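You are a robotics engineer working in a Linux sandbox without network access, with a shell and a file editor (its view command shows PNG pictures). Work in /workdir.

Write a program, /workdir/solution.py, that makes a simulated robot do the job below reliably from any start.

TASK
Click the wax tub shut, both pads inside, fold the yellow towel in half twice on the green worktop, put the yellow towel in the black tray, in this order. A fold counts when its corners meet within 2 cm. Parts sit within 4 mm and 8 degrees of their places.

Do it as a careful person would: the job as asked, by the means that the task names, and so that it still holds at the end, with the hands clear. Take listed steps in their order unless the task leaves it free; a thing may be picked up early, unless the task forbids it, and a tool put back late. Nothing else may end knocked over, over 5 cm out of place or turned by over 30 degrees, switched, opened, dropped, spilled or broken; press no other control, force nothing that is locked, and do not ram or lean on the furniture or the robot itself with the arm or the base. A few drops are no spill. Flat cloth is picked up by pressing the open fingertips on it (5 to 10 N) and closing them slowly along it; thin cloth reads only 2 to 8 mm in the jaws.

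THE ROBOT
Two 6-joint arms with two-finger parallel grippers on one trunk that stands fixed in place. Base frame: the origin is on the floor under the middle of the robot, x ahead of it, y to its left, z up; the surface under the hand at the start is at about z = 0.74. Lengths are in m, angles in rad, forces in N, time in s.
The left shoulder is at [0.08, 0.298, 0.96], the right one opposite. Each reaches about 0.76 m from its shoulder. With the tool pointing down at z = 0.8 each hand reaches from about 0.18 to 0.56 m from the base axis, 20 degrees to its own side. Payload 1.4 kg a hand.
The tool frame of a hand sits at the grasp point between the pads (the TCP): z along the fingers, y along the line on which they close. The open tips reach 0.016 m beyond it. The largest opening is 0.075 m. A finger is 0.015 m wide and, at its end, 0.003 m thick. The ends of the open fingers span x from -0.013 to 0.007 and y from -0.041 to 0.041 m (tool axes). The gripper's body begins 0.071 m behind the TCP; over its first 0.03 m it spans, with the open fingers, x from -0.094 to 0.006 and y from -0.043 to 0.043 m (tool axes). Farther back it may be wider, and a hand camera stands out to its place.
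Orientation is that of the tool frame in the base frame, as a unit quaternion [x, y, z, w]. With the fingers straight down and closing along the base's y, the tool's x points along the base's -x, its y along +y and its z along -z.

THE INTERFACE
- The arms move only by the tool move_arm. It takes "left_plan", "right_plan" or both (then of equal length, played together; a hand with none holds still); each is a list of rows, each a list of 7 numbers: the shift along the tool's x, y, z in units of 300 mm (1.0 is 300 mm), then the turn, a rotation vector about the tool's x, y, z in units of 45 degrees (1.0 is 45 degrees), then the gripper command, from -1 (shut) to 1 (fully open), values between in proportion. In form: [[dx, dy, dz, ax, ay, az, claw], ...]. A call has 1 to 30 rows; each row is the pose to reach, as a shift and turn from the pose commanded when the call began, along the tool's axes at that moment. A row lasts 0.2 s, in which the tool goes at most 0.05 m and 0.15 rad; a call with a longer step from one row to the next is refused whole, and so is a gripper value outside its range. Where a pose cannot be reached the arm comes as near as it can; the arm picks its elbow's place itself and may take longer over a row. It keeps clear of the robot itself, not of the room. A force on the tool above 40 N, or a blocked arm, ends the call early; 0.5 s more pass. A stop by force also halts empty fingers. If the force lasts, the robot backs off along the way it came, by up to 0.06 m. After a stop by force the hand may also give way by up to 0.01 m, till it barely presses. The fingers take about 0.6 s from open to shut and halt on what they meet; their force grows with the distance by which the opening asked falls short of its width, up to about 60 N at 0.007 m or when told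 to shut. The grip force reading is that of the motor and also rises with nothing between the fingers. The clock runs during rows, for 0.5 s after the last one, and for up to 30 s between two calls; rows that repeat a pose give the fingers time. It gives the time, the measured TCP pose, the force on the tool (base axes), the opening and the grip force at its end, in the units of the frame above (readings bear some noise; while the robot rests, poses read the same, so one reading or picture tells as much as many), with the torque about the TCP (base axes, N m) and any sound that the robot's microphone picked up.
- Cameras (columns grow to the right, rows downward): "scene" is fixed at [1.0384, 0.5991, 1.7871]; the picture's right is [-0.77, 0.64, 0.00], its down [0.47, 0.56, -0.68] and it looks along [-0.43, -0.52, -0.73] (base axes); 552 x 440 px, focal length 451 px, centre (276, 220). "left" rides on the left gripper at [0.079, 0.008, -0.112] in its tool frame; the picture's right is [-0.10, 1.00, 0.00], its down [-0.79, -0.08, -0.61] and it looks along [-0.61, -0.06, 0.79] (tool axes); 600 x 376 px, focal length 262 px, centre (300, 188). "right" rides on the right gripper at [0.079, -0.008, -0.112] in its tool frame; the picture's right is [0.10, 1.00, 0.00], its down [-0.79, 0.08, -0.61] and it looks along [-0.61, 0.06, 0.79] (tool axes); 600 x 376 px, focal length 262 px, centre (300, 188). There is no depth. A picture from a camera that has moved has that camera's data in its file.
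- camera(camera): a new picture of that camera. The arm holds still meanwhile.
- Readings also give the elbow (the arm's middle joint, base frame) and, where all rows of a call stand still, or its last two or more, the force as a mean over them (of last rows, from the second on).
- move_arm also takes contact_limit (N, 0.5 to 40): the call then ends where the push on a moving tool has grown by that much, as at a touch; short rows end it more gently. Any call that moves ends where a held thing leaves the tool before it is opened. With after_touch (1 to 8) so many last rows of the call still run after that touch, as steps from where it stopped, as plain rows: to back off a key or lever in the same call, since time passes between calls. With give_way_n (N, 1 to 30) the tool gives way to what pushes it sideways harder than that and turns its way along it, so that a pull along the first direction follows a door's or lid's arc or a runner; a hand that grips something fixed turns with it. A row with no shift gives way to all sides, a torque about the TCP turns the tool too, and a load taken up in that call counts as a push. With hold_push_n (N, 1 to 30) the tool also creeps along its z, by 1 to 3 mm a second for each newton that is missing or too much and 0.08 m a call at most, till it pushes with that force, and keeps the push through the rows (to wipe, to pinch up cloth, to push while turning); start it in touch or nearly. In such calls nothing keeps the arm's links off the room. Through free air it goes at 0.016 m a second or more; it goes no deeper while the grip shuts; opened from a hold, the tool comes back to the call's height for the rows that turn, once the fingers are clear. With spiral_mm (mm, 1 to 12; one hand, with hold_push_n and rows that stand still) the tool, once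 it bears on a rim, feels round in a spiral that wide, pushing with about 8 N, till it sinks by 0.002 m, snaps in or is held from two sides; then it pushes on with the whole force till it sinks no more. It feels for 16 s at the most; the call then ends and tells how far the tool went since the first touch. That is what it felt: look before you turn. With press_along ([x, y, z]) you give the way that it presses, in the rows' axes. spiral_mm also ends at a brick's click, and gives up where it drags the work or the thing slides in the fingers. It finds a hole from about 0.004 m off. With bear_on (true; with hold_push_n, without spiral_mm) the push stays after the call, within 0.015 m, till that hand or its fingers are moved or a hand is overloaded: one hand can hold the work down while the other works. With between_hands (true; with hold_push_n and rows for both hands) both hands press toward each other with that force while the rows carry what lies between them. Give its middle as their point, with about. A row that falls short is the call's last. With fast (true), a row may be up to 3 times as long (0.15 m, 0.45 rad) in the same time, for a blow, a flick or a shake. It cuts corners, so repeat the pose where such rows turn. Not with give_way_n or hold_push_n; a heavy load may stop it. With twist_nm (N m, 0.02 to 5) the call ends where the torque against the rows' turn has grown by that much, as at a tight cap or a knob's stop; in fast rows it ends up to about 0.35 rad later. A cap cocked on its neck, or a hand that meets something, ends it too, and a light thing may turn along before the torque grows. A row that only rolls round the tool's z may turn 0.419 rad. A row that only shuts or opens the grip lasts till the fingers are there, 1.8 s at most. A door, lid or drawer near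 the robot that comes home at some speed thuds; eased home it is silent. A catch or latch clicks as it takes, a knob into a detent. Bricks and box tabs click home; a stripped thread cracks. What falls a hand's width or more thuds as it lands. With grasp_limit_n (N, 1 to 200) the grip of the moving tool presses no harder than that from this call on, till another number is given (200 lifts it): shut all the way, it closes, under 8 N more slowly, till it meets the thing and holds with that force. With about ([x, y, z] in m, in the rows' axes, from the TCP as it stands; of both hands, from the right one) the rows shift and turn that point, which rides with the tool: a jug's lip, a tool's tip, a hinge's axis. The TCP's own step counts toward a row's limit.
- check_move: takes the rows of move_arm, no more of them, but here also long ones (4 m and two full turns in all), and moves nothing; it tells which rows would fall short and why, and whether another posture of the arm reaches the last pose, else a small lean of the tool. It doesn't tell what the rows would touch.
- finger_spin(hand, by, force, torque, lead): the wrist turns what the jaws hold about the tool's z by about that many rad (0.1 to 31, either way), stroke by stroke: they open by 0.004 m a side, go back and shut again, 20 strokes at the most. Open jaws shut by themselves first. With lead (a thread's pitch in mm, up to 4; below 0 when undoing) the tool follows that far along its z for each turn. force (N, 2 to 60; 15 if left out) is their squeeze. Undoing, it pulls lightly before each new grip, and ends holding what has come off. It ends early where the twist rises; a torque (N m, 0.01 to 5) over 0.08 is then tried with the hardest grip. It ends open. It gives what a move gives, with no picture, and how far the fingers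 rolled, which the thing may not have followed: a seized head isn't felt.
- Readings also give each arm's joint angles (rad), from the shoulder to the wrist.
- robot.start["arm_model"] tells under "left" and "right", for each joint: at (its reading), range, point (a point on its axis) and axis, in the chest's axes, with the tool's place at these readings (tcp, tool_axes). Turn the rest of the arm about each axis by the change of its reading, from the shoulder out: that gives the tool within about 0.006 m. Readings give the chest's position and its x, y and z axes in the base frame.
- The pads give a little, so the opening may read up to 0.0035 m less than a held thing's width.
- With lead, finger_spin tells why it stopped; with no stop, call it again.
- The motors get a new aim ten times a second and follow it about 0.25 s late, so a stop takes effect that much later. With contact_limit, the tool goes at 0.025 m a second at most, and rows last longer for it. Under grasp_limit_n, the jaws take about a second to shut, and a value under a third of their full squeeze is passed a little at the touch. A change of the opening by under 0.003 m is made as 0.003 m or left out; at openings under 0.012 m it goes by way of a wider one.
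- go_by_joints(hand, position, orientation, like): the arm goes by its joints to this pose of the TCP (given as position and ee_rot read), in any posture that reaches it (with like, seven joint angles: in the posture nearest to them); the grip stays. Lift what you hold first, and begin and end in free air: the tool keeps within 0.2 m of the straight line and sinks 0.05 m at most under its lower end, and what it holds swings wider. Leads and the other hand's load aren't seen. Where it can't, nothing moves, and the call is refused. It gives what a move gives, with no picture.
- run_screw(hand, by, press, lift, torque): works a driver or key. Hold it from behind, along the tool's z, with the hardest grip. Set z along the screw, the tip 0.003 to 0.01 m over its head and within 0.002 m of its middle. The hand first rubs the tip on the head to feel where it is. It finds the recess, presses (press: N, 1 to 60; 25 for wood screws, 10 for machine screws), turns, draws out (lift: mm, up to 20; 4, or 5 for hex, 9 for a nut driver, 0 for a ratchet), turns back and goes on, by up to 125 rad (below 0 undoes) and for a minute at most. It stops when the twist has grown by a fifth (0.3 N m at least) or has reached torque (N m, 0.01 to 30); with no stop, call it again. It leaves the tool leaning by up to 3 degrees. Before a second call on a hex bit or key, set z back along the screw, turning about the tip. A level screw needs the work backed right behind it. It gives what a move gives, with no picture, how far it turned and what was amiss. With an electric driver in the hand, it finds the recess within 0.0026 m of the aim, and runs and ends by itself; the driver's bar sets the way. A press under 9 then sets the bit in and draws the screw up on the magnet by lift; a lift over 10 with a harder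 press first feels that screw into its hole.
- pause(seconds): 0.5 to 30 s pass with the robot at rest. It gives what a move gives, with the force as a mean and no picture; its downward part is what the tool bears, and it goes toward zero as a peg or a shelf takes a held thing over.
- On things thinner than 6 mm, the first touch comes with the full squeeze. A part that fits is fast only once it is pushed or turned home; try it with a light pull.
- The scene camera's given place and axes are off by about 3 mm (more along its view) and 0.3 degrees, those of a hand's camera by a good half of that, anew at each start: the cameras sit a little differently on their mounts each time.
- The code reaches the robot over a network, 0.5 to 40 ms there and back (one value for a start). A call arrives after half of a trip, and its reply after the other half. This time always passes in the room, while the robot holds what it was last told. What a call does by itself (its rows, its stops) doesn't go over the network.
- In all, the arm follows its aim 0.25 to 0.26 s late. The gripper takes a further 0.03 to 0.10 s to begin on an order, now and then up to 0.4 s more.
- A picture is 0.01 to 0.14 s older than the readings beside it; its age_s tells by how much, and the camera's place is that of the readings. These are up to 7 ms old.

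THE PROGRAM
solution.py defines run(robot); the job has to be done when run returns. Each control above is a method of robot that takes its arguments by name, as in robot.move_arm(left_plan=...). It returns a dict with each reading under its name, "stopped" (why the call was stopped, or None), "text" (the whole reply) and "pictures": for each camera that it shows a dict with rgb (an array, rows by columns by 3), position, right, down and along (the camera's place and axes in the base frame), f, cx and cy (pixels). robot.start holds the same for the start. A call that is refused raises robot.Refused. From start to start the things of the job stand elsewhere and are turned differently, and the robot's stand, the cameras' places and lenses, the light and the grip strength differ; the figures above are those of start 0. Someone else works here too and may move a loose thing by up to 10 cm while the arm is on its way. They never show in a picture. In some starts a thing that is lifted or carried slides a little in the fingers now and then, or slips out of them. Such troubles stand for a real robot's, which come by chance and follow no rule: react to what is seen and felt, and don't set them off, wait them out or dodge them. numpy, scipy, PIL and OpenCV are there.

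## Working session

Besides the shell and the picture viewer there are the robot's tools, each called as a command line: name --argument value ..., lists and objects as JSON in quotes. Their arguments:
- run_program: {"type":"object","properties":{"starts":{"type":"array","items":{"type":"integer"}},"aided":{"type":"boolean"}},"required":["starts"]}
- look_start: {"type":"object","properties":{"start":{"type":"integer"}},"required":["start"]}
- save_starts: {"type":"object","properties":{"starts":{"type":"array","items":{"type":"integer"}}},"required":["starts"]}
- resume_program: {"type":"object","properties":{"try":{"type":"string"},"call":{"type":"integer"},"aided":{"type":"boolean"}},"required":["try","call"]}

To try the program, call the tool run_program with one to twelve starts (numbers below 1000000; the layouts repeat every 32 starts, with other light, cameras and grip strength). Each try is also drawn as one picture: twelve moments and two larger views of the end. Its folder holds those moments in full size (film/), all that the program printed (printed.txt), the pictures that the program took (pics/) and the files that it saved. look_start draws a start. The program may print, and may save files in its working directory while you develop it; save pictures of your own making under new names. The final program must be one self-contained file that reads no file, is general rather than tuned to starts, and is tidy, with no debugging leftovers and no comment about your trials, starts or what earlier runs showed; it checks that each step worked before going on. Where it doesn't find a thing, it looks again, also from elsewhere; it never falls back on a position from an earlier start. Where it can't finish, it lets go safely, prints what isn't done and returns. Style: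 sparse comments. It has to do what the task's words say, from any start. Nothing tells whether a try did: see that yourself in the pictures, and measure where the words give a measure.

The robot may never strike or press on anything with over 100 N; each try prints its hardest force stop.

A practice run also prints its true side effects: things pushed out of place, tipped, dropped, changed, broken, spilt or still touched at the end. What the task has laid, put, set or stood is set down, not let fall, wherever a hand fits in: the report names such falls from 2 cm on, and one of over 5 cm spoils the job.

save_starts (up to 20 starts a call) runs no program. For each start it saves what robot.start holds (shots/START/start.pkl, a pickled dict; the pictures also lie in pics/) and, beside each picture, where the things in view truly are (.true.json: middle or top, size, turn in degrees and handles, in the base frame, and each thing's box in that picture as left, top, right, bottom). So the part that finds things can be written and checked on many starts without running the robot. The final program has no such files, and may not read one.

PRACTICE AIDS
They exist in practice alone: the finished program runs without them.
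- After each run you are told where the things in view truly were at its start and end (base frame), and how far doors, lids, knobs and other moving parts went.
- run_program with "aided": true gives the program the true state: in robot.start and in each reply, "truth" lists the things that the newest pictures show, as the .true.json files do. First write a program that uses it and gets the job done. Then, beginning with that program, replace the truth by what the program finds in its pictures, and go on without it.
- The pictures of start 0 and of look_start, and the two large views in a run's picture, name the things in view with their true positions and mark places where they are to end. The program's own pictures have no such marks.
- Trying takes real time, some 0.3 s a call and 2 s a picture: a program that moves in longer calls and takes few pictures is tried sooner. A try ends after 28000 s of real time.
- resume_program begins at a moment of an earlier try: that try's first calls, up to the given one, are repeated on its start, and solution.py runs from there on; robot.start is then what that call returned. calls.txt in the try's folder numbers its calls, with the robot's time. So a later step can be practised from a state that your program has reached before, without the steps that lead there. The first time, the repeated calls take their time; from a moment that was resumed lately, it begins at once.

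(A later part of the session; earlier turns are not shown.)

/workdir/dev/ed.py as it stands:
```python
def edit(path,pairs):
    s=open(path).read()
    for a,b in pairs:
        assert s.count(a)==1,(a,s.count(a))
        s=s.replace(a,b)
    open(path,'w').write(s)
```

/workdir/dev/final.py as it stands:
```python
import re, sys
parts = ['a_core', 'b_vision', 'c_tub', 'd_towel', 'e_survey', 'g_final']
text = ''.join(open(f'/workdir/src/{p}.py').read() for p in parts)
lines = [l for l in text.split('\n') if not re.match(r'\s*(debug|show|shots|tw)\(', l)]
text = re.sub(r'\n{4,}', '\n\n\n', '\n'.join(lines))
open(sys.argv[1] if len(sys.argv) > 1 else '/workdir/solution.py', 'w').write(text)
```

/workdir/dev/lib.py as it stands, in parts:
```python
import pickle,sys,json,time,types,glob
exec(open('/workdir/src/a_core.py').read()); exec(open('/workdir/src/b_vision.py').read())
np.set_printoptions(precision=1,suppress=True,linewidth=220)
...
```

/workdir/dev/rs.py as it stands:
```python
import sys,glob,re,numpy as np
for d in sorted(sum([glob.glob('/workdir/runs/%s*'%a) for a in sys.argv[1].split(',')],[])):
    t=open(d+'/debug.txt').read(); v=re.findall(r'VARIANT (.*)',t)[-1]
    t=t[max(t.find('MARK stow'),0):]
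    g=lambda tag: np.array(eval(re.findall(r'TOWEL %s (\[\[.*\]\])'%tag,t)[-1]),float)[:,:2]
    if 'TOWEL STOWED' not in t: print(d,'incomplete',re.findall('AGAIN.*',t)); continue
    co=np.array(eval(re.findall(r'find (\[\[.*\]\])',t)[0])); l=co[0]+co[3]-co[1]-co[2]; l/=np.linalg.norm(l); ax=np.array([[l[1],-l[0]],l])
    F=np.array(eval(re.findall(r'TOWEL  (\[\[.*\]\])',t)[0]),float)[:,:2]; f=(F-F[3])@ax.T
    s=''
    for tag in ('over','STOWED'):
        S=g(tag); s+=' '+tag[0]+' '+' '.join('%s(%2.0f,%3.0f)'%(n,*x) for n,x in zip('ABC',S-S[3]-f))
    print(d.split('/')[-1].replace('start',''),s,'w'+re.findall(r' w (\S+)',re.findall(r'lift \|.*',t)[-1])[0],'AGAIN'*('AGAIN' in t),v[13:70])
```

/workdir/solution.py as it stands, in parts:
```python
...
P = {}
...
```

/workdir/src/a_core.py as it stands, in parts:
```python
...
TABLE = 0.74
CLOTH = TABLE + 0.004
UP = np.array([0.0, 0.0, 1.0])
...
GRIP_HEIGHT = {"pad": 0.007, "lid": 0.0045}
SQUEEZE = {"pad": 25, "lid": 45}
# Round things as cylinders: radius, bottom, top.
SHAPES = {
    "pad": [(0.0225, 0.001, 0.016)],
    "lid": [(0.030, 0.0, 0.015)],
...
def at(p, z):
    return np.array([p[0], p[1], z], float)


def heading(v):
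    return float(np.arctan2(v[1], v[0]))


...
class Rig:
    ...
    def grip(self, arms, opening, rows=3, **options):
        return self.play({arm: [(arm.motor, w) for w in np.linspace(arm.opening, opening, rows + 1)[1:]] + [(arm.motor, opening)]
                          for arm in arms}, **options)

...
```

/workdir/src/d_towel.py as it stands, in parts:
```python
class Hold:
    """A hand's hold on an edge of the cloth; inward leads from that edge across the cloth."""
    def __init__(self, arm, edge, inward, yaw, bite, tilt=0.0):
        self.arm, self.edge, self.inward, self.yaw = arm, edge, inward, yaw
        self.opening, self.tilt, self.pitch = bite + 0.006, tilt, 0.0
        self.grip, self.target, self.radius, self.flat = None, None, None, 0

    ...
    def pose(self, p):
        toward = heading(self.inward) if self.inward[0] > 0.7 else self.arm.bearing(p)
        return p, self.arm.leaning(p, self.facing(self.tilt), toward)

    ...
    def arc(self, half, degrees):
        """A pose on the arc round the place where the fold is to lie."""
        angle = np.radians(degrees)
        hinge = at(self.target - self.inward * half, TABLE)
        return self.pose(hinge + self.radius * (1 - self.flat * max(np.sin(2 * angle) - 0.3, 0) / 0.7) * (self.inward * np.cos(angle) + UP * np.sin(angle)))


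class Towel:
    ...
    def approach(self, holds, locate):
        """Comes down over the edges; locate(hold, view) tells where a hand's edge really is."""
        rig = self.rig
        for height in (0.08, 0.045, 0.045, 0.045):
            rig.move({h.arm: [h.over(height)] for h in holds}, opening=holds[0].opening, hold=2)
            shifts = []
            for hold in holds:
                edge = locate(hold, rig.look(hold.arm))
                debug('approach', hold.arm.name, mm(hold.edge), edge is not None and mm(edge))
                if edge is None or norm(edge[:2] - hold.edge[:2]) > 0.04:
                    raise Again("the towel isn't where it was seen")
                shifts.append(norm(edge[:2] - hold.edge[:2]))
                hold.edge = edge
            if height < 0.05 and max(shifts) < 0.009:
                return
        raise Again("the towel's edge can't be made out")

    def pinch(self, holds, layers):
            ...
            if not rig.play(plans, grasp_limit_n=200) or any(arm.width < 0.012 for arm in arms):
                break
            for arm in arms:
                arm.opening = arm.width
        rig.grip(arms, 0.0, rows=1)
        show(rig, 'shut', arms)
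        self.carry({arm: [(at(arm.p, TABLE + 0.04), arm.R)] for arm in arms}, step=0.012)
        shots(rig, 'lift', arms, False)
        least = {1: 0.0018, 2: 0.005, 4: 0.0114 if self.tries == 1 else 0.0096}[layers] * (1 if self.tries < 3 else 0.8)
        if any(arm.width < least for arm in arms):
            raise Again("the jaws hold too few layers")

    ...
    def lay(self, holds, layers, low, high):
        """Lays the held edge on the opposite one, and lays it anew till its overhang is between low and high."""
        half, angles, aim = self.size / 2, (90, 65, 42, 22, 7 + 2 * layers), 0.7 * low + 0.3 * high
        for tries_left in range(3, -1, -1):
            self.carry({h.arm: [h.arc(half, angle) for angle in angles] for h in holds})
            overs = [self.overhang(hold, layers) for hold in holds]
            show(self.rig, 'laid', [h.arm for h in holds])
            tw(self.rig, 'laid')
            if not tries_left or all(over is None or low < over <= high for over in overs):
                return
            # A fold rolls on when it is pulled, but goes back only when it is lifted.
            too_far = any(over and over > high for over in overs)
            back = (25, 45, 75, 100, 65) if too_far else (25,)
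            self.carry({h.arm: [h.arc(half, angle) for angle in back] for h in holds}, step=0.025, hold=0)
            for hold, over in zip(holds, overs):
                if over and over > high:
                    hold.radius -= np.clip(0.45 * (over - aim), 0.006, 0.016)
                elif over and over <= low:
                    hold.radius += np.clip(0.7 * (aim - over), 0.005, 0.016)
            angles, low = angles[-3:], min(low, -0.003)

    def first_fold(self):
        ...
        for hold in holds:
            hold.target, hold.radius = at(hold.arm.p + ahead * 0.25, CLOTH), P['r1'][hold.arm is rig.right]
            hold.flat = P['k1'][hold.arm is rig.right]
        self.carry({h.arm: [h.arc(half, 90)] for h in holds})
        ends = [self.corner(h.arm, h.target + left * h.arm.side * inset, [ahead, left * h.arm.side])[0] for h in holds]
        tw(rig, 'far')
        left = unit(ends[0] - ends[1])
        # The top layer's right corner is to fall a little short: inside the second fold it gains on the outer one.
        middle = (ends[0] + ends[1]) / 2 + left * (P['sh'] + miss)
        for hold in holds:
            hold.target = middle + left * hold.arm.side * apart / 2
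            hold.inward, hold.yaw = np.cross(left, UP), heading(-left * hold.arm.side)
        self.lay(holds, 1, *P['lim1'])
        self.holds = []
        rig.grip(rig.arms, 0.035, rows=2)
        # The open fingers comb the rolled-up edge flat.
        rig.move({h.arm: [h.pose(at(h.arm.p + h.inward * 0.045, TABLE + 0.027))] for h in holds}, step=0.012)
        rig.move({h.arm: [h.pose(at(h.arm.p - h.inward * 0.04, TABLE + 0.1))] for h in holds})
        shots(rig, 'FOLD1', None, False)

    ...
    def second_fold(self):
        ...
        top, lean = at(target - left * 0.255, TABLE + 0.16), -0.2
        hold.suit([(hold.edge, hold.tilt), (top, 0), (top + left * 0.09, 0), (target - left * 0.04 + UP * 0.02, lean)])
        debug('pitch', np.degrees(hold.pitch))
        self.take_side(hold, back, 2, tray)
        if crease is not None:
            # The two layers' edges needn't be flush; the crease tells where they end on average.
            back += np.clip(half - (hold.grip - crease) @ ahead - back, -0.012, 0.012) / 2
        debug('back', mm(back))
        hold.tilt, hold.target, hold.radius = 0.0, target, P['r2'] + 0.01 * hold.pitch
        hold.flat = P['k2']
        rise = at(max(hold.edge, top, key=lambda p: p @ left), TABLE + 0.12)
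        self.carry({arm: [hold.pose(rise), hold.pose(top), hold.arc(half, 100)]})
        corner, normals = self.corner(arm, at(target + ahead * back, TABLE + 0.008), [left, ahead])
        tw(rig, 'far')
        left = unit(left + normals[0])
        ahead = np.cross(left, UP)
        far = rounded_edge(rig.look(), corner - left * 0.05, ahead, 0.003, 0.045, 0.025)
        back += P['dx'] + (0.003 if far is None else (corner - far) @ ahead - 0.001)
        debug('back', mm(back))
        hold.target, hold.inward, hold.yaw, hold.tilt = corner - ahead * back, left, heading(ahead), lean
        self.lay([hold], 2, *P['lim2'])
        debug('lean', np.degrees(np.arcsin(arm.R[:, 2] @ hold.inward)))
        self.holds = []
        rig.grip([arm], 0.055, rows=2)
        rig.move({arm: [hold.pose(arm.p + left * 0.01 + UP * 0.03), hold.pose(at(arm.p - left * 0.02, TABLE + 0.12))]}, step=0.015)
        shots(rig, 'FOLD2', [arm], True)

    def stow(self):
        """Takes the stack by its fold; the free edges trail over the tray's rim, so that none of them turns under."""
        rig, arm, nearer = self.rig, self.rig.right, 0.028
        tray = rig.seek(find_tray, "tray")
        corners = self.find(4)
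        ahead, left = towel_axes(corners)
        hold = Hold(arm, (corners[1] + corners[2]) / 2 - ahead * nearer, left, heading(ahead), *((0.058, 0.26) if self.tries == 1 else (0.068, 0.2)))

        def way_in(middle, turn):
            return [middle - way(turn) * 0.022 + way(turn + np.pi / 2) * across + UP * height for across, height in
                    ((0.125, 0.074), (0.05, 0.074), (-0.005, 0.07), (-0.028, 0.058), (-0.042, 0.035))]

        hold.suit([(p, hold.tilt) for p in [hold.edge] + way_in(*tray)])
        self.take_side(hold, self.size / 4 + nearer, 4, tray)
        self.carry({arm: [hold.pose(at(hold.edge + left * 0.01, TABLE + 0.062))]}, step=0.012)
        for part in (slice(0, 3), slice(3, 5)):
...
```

```bash
cd /workdir && python3 dev/d2.py 106; python3 dev/rs.py 106 | cut -c1-100; grep -H "AGAIN" runs/106_*/debug.txt | cut -c1-200
```

```text
 312  -4   3   9  16  18 -95  -7 -13   8   1  13   2   3   7  -5  12   0 12 
 313  -2  -3  -5  14  15 -89   0   4  -3 -10  11   1  10  -1 -12  16   0 20 
 314  -2  -1  -8  14  16 -90  -8   0  -0  -8  12  -4   9   1 -12  18  20 28 
 315  -4   3  10  16  19 -91  -5 -12   3  -3  13  -1  -1   7  -6  13   0 3 
 316  -1   2   1   8   8 -91  -8  -9  19  13  20 -12  -9  22  14  25   4 31 
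 317   2  -0   2  11  11 -85   5   5  11   0  13  10  15  -1 -15  21  20 22 AGAIN
 318  -8   3   9  18  20 -90  -1  -9   2  -3  10  -1   2   4  -6  14   8 10 
 319  -2  -1   4  10  10 -80  -1  -2   2  -8  10  -3   1   6  -7  14   8 13 
 320  -5  -1  -4  11  12 -89   0   0  10   8  12  -2   3  17   6  17   0 29 AGAIN
 321  -1   2  15  16  22 -91   0 -17  19  16  23  -6  -9  23  10  24  16 32 AGAIN
 322  -3  -3   0  11  11 -89  -2  -2   1  -6   7   0   6   2 -12  15   0 22 
 323  -0  -2   2   7   7 -87  -8  -8   8  -8  15 -12  -4   7 -11  20   0 6 AGAIN
       a  ya   b  yb  m1 tip exB exC eyB eyC  m2 sxB sxC syB syC  mS pitch
      -3   0   3  13  14 -89  -3  -5   7  -1  13  -2   2   8  -5  17   6
     2.3 2.1 6.5 3.4 4.7 3.4 4.2 6.8 6.9 8.3 4.3 5.7 7.0 8.0 9.1 4.1 7.7
106_312  o A( 2, -1) B( 9, -2) C(15, -6) S A( 2, -1) B( 9, -1) C(16, -6) w12.2  'r1': (0.151, 0.152)
106_313  o A( 1,  2) B( 2,  3) C( 6, -1) S A( 1,  1) B( 1,  2) C( 6, -2) w13.8  'r1': (0.151, 0.152)
106_314  o A( 0,  1) B( 3,  2) C( 8, -3) S A( 0,  1) B( 4,  1) C( 9, -4) w12.5  'r1': (0.151, 0.152)
106_315  o A(-0,  1) B( 4,  4) C(12, -2) S A(-0,  2) B( 4,  4) C(11, -3) w13.5  'r1': (0.151, 0.152)
106_316  o A(-1,  0) B(-3,  5) C( 0,  5) S A(-1,  0) B(-4,  3) C( 0,  1) w13.4  'r1': (0.151, 0.152)
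106_317  o A(-1,-14) B( 5,-11) C(12,-13) S A(-0,-14) B( 5,-12) C(10,-15) w11.5 AGAIN 'r1': (0.151, 0
106_318  o A( 1,  1) B( 1,  2) C(11, -3) S A(-0,  0) B(-0,  2) C(11, -3) w14.0  'r1': (0.151, 0.152)
106_319  o A(-1,  2) B(-2,  5) C( 2,  3) S A(-1,  2) B(-2,  4) C( 3,  1) w15.0  'r1': (0.151, 0.152)
106_320  o A( 1,  2) B(-3,  8) C( 1,  0) S A( 1,  1) B(-3,  7) C( 2, -2) w12.7 AGAIN 'r1': (0.151, 0
106_321  o A( 1,  4) B(-4,  6) C(10, -2) S A( 1,  4) B(-5,  4) C( 9, -5) w13.7 AGAIN 'r1': (0.151, 0
106_322  o A( 0,  1) B( 3,  1) C( 8, -6) S A( 0,  1) B( 2,  1) C( 8, -6) w12.4  'r1': (0.151, 0.152)
106_323  o A(-2, -0) B(-4,  1) C( 4, -2) S A(-2, -0) B(-5, -1) C( 4, -4) w11.2 AGAIN 'r1': (0.151, 0
runs/106_start317/debug.txt: 112.8 AGAIN the jaws hold too few layers
runs/106_start320/debug.txt: 108.6 AGAIN the jaws hold too few layers
runs/106_start321/debug.txt: 103.4 AGAIN the jaws hold too few layers
runs/106_start323/debug.txt: 103.9 AGAIN the jaws hold too few layers
```

```bash
cd /workdir && python3 dev/d2.py 102,103,104,105,106 | grep -v "^ *a \|incomplete" | awk 'NF>=19{print $19, $20, $21, "| st",$1,"yb",$5,"b",$4,"eyB",$10,"eyC",$11,"m2",$12,"mS",$17,"pitch",$18}' | sort -n
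```

```text
3   | st 307 yb 11 b 2 eyB 14 eyC 2 m2 15 mS 14 pitch 4
3   | st 315 yb 16 b 10 eyB 3 eyC -3 m2 13 mS 13 pitch 0
4   | st 218 yb 17 b 16 eyB 2 eyC 1 m2 14 mS 10 pitch 20
4   | st 243 yb 15 b 10 eyB 10 eyC -1 m2 13 mS 14 pitch 4
5   | st 236 yb 13 b -8 eyB -8 eyC -13 m2 21 mS 32 pitch 16
5   | st 269 yb 11 b -1 eyB 6 eyC -7 m2 14 mS 24 pitch 12
5 AGAIN  | st 310 yb 16 b -3 eyB 10 eyC 3 m2 11 mS 13 pitch 8
6 AGAIN  | st 323 yb 7 b 2 eyB 8 eyC -8 m2 15 mS 20 pitch 0
7   | st 237 yb 6 b -5 eyB 11 eyC -5 m2 17 mS 18 pitch 12
7   | st 269 yb 12 b -7 eyB 2 eyC -11 m2 19 mS 25 pitch 12
7   | st 304 yb 13 b -1 eyB 12 eyC -0 m2 16 mS 15 pitch 8
8   | st 243 yb 12 b -2 eyB 2 eyC -11 m2 14 mS 15 pitch 4
9   | st 257 yb 17 b -2 eyB 9 eyC -0 m2 10 mS 14 pitch 12
9 AGAIN  | st 243 yb 18 b 5 eyB 3 eyC -3 m2 9 mS 16 pitch 4
10   | st 221 yb 12 b 3 eyB -1 eyC -8 m2 11 mS 13 pitch 16
10   | st 237 yb 8 b -4 eyB 3 eyC -10 m2 13 mS 21 pitch 16
10   | st 306 yb 16 b -5 eyB 1 eyC -7 m2 10 mS 16 pitch 0
10   | st 318 yb 18 b 9 eyB 2 eyC -3 m2 10 mS 14 pitch 8
10 AGAIN  | st 295 yb 20 b 2 eyB 5 eyC 3 m2 8 mS 12 pitch 0
12   | st 220 yb 12 b 3 eyB -3 eyC -10 m2 14 mS 16 pitch 0
12   | st 229 yb 17 b -0 eyB 2 eyC -3 m2 10 mS 16 pitch 8
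12   | st 300 yb 13 b 4 eyB 11 eyC 0 m2 12 mS 14 pitch 16
12   | st 302 yb 13 b 2 eyB 3 eyC -9 m2 12 mS 19 pitch 0
12   | st 312 yb 16 b 9 eyB 8 eyC 1 m2 13 mS 12 pitch 0
13   | st 218 yb 13 b -5 eyB -1 eyC -10 m2 11 mS 12 pitch 16
13   | st 295 yb 19 b 17 eyB 10 eyC 7 m2 17 mS 11 pitch 0
13   | st 319 yb 10 b 4 eyB 2 eyC -8 m2 10 mS 14 pitch 8
14   | st 221 yb 15 b -4 eyB -5 eyC -13 m2 14 mS 19 pitch 20
14   | st 295 yb 18 b -5 eyB 2 eyC -0 m2 7 mS 8 pitch 0
14 AGAIN  | st 236 yb 12 b -7 eyB -5 eyC -12 m2 15 mS 17 pitch 20
15 AGAIN  | st 236 yb 14 b -6 eyB -1 eyC -7 m2 12 mS 24 pitch 20
15 AGAIN  | st 305 yb 8 b -1 eyB -1 eyC -11 m2 14 mS 21 pitch 4
16   | st 229 yb 17 b 13 eyB 6 eyC 1 m2 15 mS 11 pitch 8
16   | st 311 yb 11 b -3 eyB 5 eyC -10 m2 15 mS 16 pitch 8
18   | st 257 yb 16 b 13 eyB 0 eyC -2 m2 14 mS 12 pitch 12
19   | st 309 yb 14 b -3 eyB 18 eyC -0 m2 19 mS 18 pitch 0
20   | st 313 yb 14 b -5 eyB -3 eyC -10 m2 11 mS 16 pitch 0
21 11  | st 289 yb 11 b -10 eyB -17 eyC -30 m2 31 mS 36 pitch 16
22   | st 269 yb 11 b 11 eyB 10 eyC 2 m2 11 mS 16 pitch 16
22   | st 308 yb 11 b 2 eyB 7 eyC 2 m2 12 mS 13 pitch 0
22   | st 322 yb 11 b 0 eyB 1 eyC -6 m2 7 mS 15 pitch 0
22 AGAIN  | st 303 yb 14 b -4 eyB 11 eyC 5 m2 11 mS 18 pitch 0
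22 AGAIN  | st 317 yb 11 b 2 eyB 11 eyC 0 m2 13 mS 21 pitch 20
25   | st 289 yb 10 b 1 eyB 0 eyC -10 m2 12 mS 16 pitch 16
26   | st 250 yb 14 b -3 eyB 4 eyC -4 m2 9 mS 16 pitch 20
28   | st 314 yb 14 b -8 eyB -0 eyC -8 m2 12 mS 18 pitch 20
29 16  | st 257 yb 12 b -1 eyB 6 eyC -0 m2 15 mS 16 pitch 12
29 AGAIN  | st 320 yb 11 b -4 eyB 10 eyC 8 m2 12 mS 17 pitch 0
31   | st 316 yb 8 b 1 eyB 19 eyC 13 m2 20 mS 25 pitch 4
32   | st 289 yb 14 b -5 eyB 8 eyC 0 m2 10 mS 13 pitch 16
32 AGAIN  | st 321 yb 16 b 15 eyB 19 eyC 16 m2 23 mS 24 pitch 16
42 23  | st 301 yb 14 b -1 eyB -0 eyC -11 m2 14 mS 16 pitch 16
```

```bash
cd /workdir && for s in 105_start303 105_start305 105_start310 106_start317 106_start320 106_start321 106_start323 106_start312 106_start319; do echo == $s; sed -n '/MARK stow/,$p' runs/$s/debug.txt | grep -v TEXT | grep "shut\|lift\|AGAIN\|approach\|pressed\|over\b" | cut -c1-170; done
```

```text
== 105_start303
 103.1 approach right [ 427.9 -274.2  756. ] [ 428.2 -269.9  756. ]
 104.5 approach right [ 428.2 -269.9  756. ] [ 428.6 -269.9  756. ]
 111.0 pressed | r tip [ 421.9 -246.2  746.3] F [1.5 0.4 9.4] w 63.8 g 0
 116.7 shut | r tip [ 415.4 -238.2  747.9] F [ 0.  -1.3  6.3] w 10.1 g 53
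 118.0 lift | r tip [ 415.2 -237.9  775.5] F [-0.1  0.9 -1.3] w 9.9 g 51
 118.0    TOWEL lift [[502, -97, 748], [506, -87, 750], [509, -93, 758], [507, -99, 743]] 0.81 0.23
 118.0 AGAIN the jaws hold too few layers
 127.7 approach right [ 420.3 -289.3  756. ] [ 420.8 -285.9  756. ]
 128.9 approach right [ 420.8 -285.9  756. ] [ 421.4 -286.1  756. ]
 135.6 pressed | r tip [ 414.  -257.4  745. ] F [ 1.8  0.1 10.2] w 73.7 g 0
 142.4 shut | r tip [ 409.9 -243.2  749.9] F [1.1 0.1 6.7] w 13.6 g 46
 143.8 lift | r tip [ 408.6 -242.4  775.1] F [-0.5 -0.5 -2.3] w 13.0 g 44
 143.8    TOWEL lift [[496, -110, 748], [499, -100, 750], [504, -107, 758], [502, -112, 743]] 0.813 0.22
 150.1 over | r tip [ 333.8 -505.9  807.3] F [-1.8  3.2 -1.3] w 13.0 g 43
 150.1    TOWEL over [[439, -406, 751], [440, -391, 752], [448, -401, 761], [443, -409, 747]] 0.845 0.2
== 105_start305
  84.1 approach right [ 401.6 -148.5  756. ] [ 397.6 -148.6  756. ]
  85.5 approach right [ 397.6 -148.6  756. ] [ 397.3 -149.   756. ]
  90.5 pressed | r tip [ 393.5 -126.1  745.1] F [-0.4  0.5  9.8] w 63.2 g 0
  95.9 shut | r tip [ 391.4 -116.8  745.4] F [ 0.4 -0.5  5.5] w 10.0 g 51
  97.4 lift | r tip [ 390.7 -116.9  778.2] F [-1.2  0.1 -1.7] w 10.0 g 51
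  97.4    TOWEL lift [[492, 20, 749], [500, 18, 752], [500, 8, 760], [500, 19, 743]] 0.813 0.22
  97.4 AGAIN the jaws hold too few layers
 108.6 approach right [ 391.3 -165.   756. ] [ 390.3 -163.9  756. ]
 110.0 approach right [ 390.3 -163.9  756. ] [ 389.8 -163.9  756. ]
 116.2 pressed | r tip [ 388.2 -134.9  744. ] F [1.7 2.1 7.9] w 74.0 g 0
 126.1 shut | r tip [ 386.  -126.1  746.9] F [ 0.3 -1.2  6.2] w 12.8 g 47
 127.5 lift | r tip [ 386.4 -125.3  778.7] F [-0.3  0.6 -1.4] w 12.4 g 45
 127.5    TOWEL lift [[484, 1, 749], [492, 0, 752], [493, -11, 760], [492, 1, 743]] 0.823 0.21
 133.3 over | r tip [ 434.8 -352.6  808.7] F [-4.5  1.1 -0.8] w 12.4 g 46
 133.3    TOWEL over [[533, -245, 753], [542, -244, 757], [547, -260, 762], [539, -244, 747]] 0.854 0.19
== 105_start310
 125.9 approach right [ 430.7 -136.5  756. ] [ 429.8 -135.3  756. ]
 127.3 approach right [ 429.8 -135.3  756. ] [ 431.8 -134.6  756. ]
 133.5 pressed | r tip [ 424.  -111.9  748.5] F [2.  0.3 9.9] w 63.4 g 0
 138.2 pressed | r tip [ 421.3 -106.2  747.5] F [ 0.5 -0.4  8.4] w 22.6 g 4
 140.3 pressed | r tip [ 420.5 -105.   747.9] F [1.6 0.  9. ] w 18.1 g 9
 143.5 shut | r tip [ 418.  -102.1  750.8] F [ 0.1 -0.9  4.9] w 11.0 g 57
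 144.9 lift | r tip [ 416.5 -102.6  776.9] F [-0.3 -0.4 -1.9] w 10.9 g 56
 144.9    TOWEL lift [[501, 44, 749], [497, 48, 754], [503, 43, 760], [505, 39, 744]] 0.81 0.23
 144.9 AGAIN the jaws hold too few layers
 155.8 approach right [ 424.8 -152.4  756. ] [ 425.  -150.9  756. ]
 157.2 approach right [ 425.  -150.9  756. ] [ 427.1 -150.3  756. ]
 165.2 pressed | r tip [ 417.  -122.3  747.3] F [ 1.6  1.1 10. ] w 73.4 g 0
 170.1 shut | r tip [ 410.6 -114.3  749.9] F [-0.3  1.   4.8] w 11.5 g 54
 171.6 lift | r tip [ 408.9 -115.6  775.6] F [-0.4  0.4 -2.1] w 11.4 g 53
 171.6    TOWEL lift [[496, 28, 749], [493, 32, 754], [497, 23, 761], [502, 24, 744]] 0.813 0.21
 178.0 over | r tip [ 333.8 -353.7  807.6] F [-2.7  0.6 -0.3] w 11.2 g 52
 178.0    TOWEL over [[442, -249, 753], [443, -244, 759], [451, -256, 764], [445, -245, 747]] 0.849 0.19
== 106_start317
  94.0 approach right [421.2 -86.3 756. ] [412.6 -87.1 756. ]
  95.4 approach right [412.6 -87.1 756. ] [413.7 -86.7 756. ]
 100.4 pressed | r tip [408.7 -64.3 744.8] F [1.5 0.5 9.7] w 63.4 g 0
 111.5 shut | r tip [406.1 -52.4 749.3] F [ 0.2 -0.7  3.5] w 10.2 g 57
 112.8 lift | r tip [405.7 -52.2 781.2] F [ 0.5  0.  -2.3] w 10.2 g 56
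 112.8    TOWEL lift [[506, 82, 748], [509, 93, 751], [509, 83, 760], [504, 81, 743]] 0.815 0.22
 112.8 AGAIN the jaws hold too few layers
 124.7 approach right [ 417.8 -101.5  756. ] [ 410.5 -102.4  756. ]
 126.1 approach right [ 410.5 -102.4  756. ] [ 411.7 -102.2  756. ]
 131.4 pressed | r tip [405.8 -75.2 744.2] F [1.  2.  8.6] w 73.6 g 0
 143.2 shut | r tip [404.8 -63.3 749.3] F [3.4 1.3 4.7] w 11.8 g 51
 144.6 lift | r tip [402.6 -63.8 776.8] F [ 0.6 -0.1 -2.6] w 11.5 g 50
 144.6    TOWEL lift [[498, 65, 748], [500, 76, 751], [500, 65, 761], [496, 64, 743]] 0.816 0.21
 150.6 over | r tip [ 330.9 -291.3  809.2] F [-2.6  0.4 -0.6] w 11.5 g 50
 150.6    TOWEL over [[428, -190, 753], [437, -177, 752], [444, -190, 762], [427, -177, 748]] 0.85 0.19
== 106_start320
  91.5 approach right [ 413.  -188.1  756. ] [ 406.2 -190.5  756. ]
  92.9 approach right [ 406.2 -190.5  756. ] [ 406.7 -191.1  756. ]
 101.8 pressed | r tip [ 398.5 -166.9  747.9] F [-0.2 -0.6 12.2] w 64.0 g 0
 107.1 shut | r tip [ 394.2 -159.1  750.8] F [-1.  -1.3  5.9] w 9.7 g 60
 108.6 lift | r tip [ 391.8 -158.   775.5] F [-0.7  0.5 -2.4] w 9.2 g 60
 108.6    TOWEL lift [[498, -24, 748], [502, -13, 747], [500, -14, 757], [502, -23, 743]] 0.811 0.23
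 108.6 AGAIN the jaws hold too few layers
 118.5 approach right [ 400.4 -199.8  756. ] [ 395.5 -200.2  756. ]
 119.9 approach right [ 395.5 -200.2  756. ] [ 395.8 -200.9  756. ]
 130.3 pressed | r tip [ 389.4 -171.9  747.1] F [ 0.9  0.7 11.1] w 74.0 g 0
 134.6 pressed | r tip [ 387.4 -167.4  745.3] F [ 0.5 -0.7  9.8] w 41.8 g 1
 137.8 pressed | r tip [ 386.8 -162.5  746.5] F [ 1.5 -0.6  9. ] w 27.1 g 3
 139.9 pressed | r tip [ 386.5 -161.5  746.7] F [ 1.3 -0.9  8.5] w 25.3 g 3
 142.7 shut | r tip [ 388.3 -155.7  752.2] F [ 0.5 -0.2  5. ] w 12.9 g 54
 144.0 lift | r tip [ 386.6 -156.   776.3] F [-0.3  0.4 -3.5] w 12.7 g 54
 144.0    TOWEL lift [[492, -40, 748], [496, -29, 747], [495, -33, 758], [497, -39, 743]] 0.814 0.21
 149.9 over | r tip [ 433.4 -402.3  808.4] F [-4.6  1.8 -0.4] w 12.7 g 53
 149.9    TOWEL over [[539, -303, 752], [540, -286, 752], [544, -296, 762], [542, -304, 747]] 0.847 0.19
== 106_start321
  84.9 approach right [ 464.1 -134.4  756. ] [ 456.1 -137.2  756. ]
  86.3 approach right [ 456.1 -137.2  756. ] [ 456.5 -137.2  756. ]
  91.4 pressed | r tip [ 449.5 -115.3  741.3] F [3.  0.2 9.8] w 63.6 g 0
 101.9 shut | r tip [ 447.2 -106.5  742.9] F [-2.1 -0.9  2.9] w 11.7 g 33
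 103.4 lift | r tip [ 447.2 -106.6  777.5] F [ 0.1  0.1 -2.5] w 10.1 g 54
 103.4    TOWEL lift [[541, 39, 748], [537, 56, 743], [522, 47, 757], [543, 37, 743]] 0.818 0.23
 103.4 AGAIN the jaws hold too few layers
 115.0 approach right [ 467.2 -148.6  756. ] [ 459.4 -152.2  756. ]
 116.4 approach right [ 459.4 -152.2  756. ] [ 463.2 -150.9  756. ]
 121.5 pressed | r tip [ 453.4 -123.2  740.3] F [2.6 1.9 9.2] w 74.1 g 0
 127.0 shut | r tip [ 451.3 -114.5  744.9] F [2.7 0.7 4.1] w 14.0 g 37
 128.3 lift | r tip [ 450.  -114.8  777.9] F [-0.1 -0.8 -2.2] w 13.7 g 35
 128.3    TOWEL lift [[536, 20, 748], [530, 37, 743], [517, 27, 758], [538, 18, 743]] 0.821 0.21
 133.7 over | r tip [ 477.9 -349.   808.3] F [-5.1  2.4 -0.7] w 11.3 g 54
 133.7    TOWEL over [[591, -256, 752], [587, -237, 748], [584, -249, 762], [592, -262, 747]] 0.854 0.19
== 106_start323
  86.0 approach right [ 450.9 -283.5  756. ] [ 439.8 -287.2  756. ]
  87.3 approach right [ 439.8 -287.2  756. ] [ 440.  -287.7  756. ]
  92.4 pressed | r tip [ 430.1 -266.4  743.5] F [1.3 0.8 9. ] w 64.3 g 0
 102.6 shut | r tip [ 424.4 -255.4  745. ] F [ 0.7 -0.5  4.6] w 9.5 g 49
 103.9 lift | r tip [ 423.8 -255.1  778.3] F [-0.4  0.  -1.6] w 9.4 g 48
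 103.9    TOWEL lift [[509, -100, 749], [500, -92, 752], [502, -107, 761], [509, -98, 743]] 0.811 0.23
 103.9 AGAIN the jaws hold too few layers
 113.0 approach right [ 438.1 -302.4  756. ] [ 429.6 -303.2  756. ]
 114.4 approach right [ 429.6 -303.2  756. ] [ 430.  -304.1  756. ]
 120.4 pressed | r tip [ 419.8 -274.9  742.6] F [1.7 0.8 6.7] w 74.3 g 0
 125.3 shut | r tip [ 417.6 -267.   745.4] F [0.3 0.3 5.2] w 11.5 g 48
 126.6 lift | r tip [ 417.9 -266.3  777.3] F [-0.8  0.3 -2.2] w 11.2 g 47
 126.6    TOWEL lift [[501, -117, 749], [490, -110, 753], [495, -126, 761], [501, -116, 743]] 0.818 0.21
 132.3 over | r tip [ 438.6 -510.5  808. ] F [-5.4  3.2 -1.4] w 11.0 g 46
 132.3    TOWEL over [[544, -397, 753], [535, -386, 758], [542, -404, 765], [546, -395, 747]] 0.849 0.19
== 106_start312
  99.3 approach right [ 421.  -189.9  756. ] [ 412.9 -190.4  756. ]
 100.8 approach right [ 412.9 -190.4  756. ] [ 412.3 -190.   756. ]
 109.3 pressed | r tip [ 404.5 -166.8  746.4] F [1.9 0.9 9.8] w 64.0 g 0
 114.8 shut | r tip [ 400.5 -157.4  746.5] F [ 1.1 -1.   4.5] w 12.5 g 52
 116.1 lift | r tip [ 398.2 -156.6  776.8] F [ 0.5  0.1 -1.3] w 12.2 g 50
 116.1    TOWEL lift [[499, -13, 747], [500, -8, 752], [492, -17, 763], [503, -16, 743]] 0.813 0.22
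 121.9 over | r tip [ 381.8 -395.4  807. ] F [-2.6  2.6 -1.1] w 11.9 g 49
 121.9    TOWEL over [[498, -285, 752], [502, -281, 756], [502, -292, 765], [500, -287, 747]] 0.844 0.2
== 106_start319
  93.0 approach right [ 458.7 -202.2  756. ] [ 452.5 -200.6  756. ]
  94.4 approach right [ 452.5 -200.6  756. ] [ 453.3 -200.8  756. ]
 100.9 pressed | r tip [ 447.8 -177.6  747.6] F [ 1.8  1.5 10.2] w 63.7 g 0
 106.5 shut | r tip [ 446.7 -168.5  746.7] F [-0.2 -0.4  4.3] w 15.0 g 35
 107.9 lift | r tip [ 445.  -167.8  776.1] F [-0.7  0.6 -2.1] w 15.0 g 33
 107.9    TOWEL lift [[544, -24, 749], [543, -22, 754], [543, -32, 761], [545, -24, 743]] 0.81 0.22
 113.5 over | r tip [ 480.8 -401.4  807.9] F [-5.   2.2 -0.7] w 15.0 g 33
 113.5    TOWEL over [[589, -283, 752], [588, -278, 758], [591, -290, 764], [591, -285, 747]] 0.841 0.2
```

```bash
cd /workdir && cp src/d_towel.py dev/d_towel_hooks.py && python3 - <<'E'
exec(open('dev/ed.py').read())
edit('src/d_towel.py',[
('''        """A pose on the arc round the place where the fold is to lie."""
        angle = np.radians(degrees)
        hinge = at(self.target - self.inward * half, TABLE)
        return self.pose(hinge + self.radius * (1 - self.flat * max(np.sin(2 * angle) - 0.3, 0) / 0.7) * (self.inward * np.cos(angle) + UP * np.sin(angle)))
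''','''        """A pose on the arc round the place where the fold is to lie; midway it is flatter, so the cloth stays slack."""
        angle = np.radians(degrees)
        hinge = at(self.target - self.inward * half, TABLE)
        radius = self.radius * (1 - self.flat * max(np.sin(2 * angle) - 0.3, 0) / 0.7)
        return self.pose(hinge + radius * (self.inward * np.cos(angle) + UP * np.sin(angle)))
'''),
("self.grip, self.target, self.radius, self.flat = None, None, None, 0","self.grip, self.target, self.radius, self.flat = None, None, None, 0.0"),
("0.7 * low + 0.3 * high","(low + high) / 2"),
('''        for hold in holds:
            hold.target, hold.radius = at(hold.arm.p + ahead * 0.25, CLOTH), P['r1'][hold.arm is rig.right]
            hold.flat = P['k1'][hold.arm is rig.right]
''','''        for hold, radius, flat in zip(holds, (0.149, 0.1475), (0.12, 0.14)):
            hold.target, hold.radius, hold.flat = at(hold.arm.p + ahead * 0.25, CLOTH), radius, flat
'''),
("(P['sh'] + miss)","(0.005 + miss)"),
("*P['lim1']","-0.03, 0.03"),
("*P['lim2']","-0.005, 0.029"),
('''        hold.tilt, hold.target, hold.radius = 0.0, target, P['r2'] + 0.01 * hold.pitch
        hold.flat = P['k2']
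''','''        hold.tilt, hold.target, hold.radius, hold.flat = 0.0, target, 0.1425 + 0.01 * hold.pitch, 0.1
'''),
("back += P['dx'] + (0.003 if far is None else (corner - far) @ ahead - 0.001)","back += 0.004 if far is None else (corner - far) @ ahead"),
('''        least = {1: 0.0018, 2: 0.005, 4: 0.0114 if self.tries == 1 else 0.0096}[layers] * (1 if self.tries < 3 else 0.8)
''','''        least = LEAST_WIDTHS[layers][min(self.tries, 3) - 1]
'''),
('''        hold = Hold(arm, (corners[1] + corners[2]) / 2 - ahead * nearer, left, heading(ahead), *((0.058, 0.26) if self.tries == 1 else (0.068, 0.2)))
''','''        bite, tilt = (0.058, 0.26) if self.tries == 1 else (0.068, 0.2)
        hold = Hold(arm, (corners[1] + corners[2]) / 2 - ahead * nearer, left, heading(ahead), bite, tilt)
'''),
])
edit('src/a_core.py',[('''SQUEEZE = {"pad": 25, "lid": 45}
''','''SQUEEZE = {"pad": 25, "lid": 45}
# By layers of cloth: what the jaws have to read at the first, the second and any later grip.
LEAST_WIDTHS = {1: (0.0018, 0.0018, 0.0014), 2: (0.005, 0.005, 0.004), 4: (0.0114, 0.0096, 0.0077)}
''')])
E
python3 dev/final.py && python3 -m py_compile solution.py && python3 -m pyflakes solution.py; grep -n "P\[\|debug\|truth\|mm(" solution.py; awk 'length>130' solution.py | wc -l; wc solution.py
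```

```text
2
 1369  8758 68079 solution.py
python3.13: No module named pyflakes
```

```bash
cd /workdir && awk 'length>125{print FNR": "length": "$0}' solution.py; python3 - <<'E'
import ast
src=open('solution.py').read(); t=ast.parse(src)
for f in ast.walk(t):
    if isinstance(f,ast.FunctionDef):
        st={n.id for n in ast.walk(f) if isinstance(n,ast.Name) and isinstance(n.ctx,ast.Store)}|{a.arg for a in f.args.args}
        ld={n.id for n in ast.walk(f) if isinstance(n,ast.Name) and isinstance(n.ctx,ast.Load)}
        u=st-ld-{'_','self'}
        if u: print(f.name,u)
import re
for n in re.findall(r'def (\w+)',src)+re.findall(r'^([A-Z_]+) =',src,re.M):
    if len(re.findall(r'\b%s\b'%n,src))<2: print('unused',n)
E
```

```text
202: 126:                     row = np.r_[R0.T @ (p - p0) / 0.3, rotvec(R0.T @ R) / (np.pi / 4), np.clip(2 * opening / OPEN - 1, -1, 1)]
291: 129:         return self.play({arm: [(arm.motor, w) for w in np.linspace(arm.opening, opening, rows + 1)[1:]] + [(arm.motor, opening)]
565: 129:             return (outer[..., 1] - outer[..., 0] > 0.4) & (inner[..., 1] - inner[..., 0] < outer[..., 1] - outer[..., 0] - 0.15)
633: 130:     """Fits the arms' joint offsets and the scene camera's pose so that all views agree. Returns each arm's agreeing sightings."""
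712: 128:     inside = cv2.fillConvexPoly(np.zeros(view.rgb.shape[:2], np.uint8), view.pixel(rim).clip(-1e4, 1e4).astype(np.int32), 1) > 0
803: 134:                     options.append((0.002 * abs(turn) + 0.0005 * norm(rotvec(arm.R.T @ R)) + 0.02 * abs(tilt) - room, False, tilt, R))
1163: 127:         """How far the held edge would lie beyond the opposite one, reckoned from where the fold is; None if that is hidden."""
1281: 131:         rig.move({arm: [hold.pose(arm.p + left * 0.01 + UP * 0.03), hold.pose(at(arm.p - left * 0.02, TABLE + 0.12))]}, step=0.015)
unused run
```

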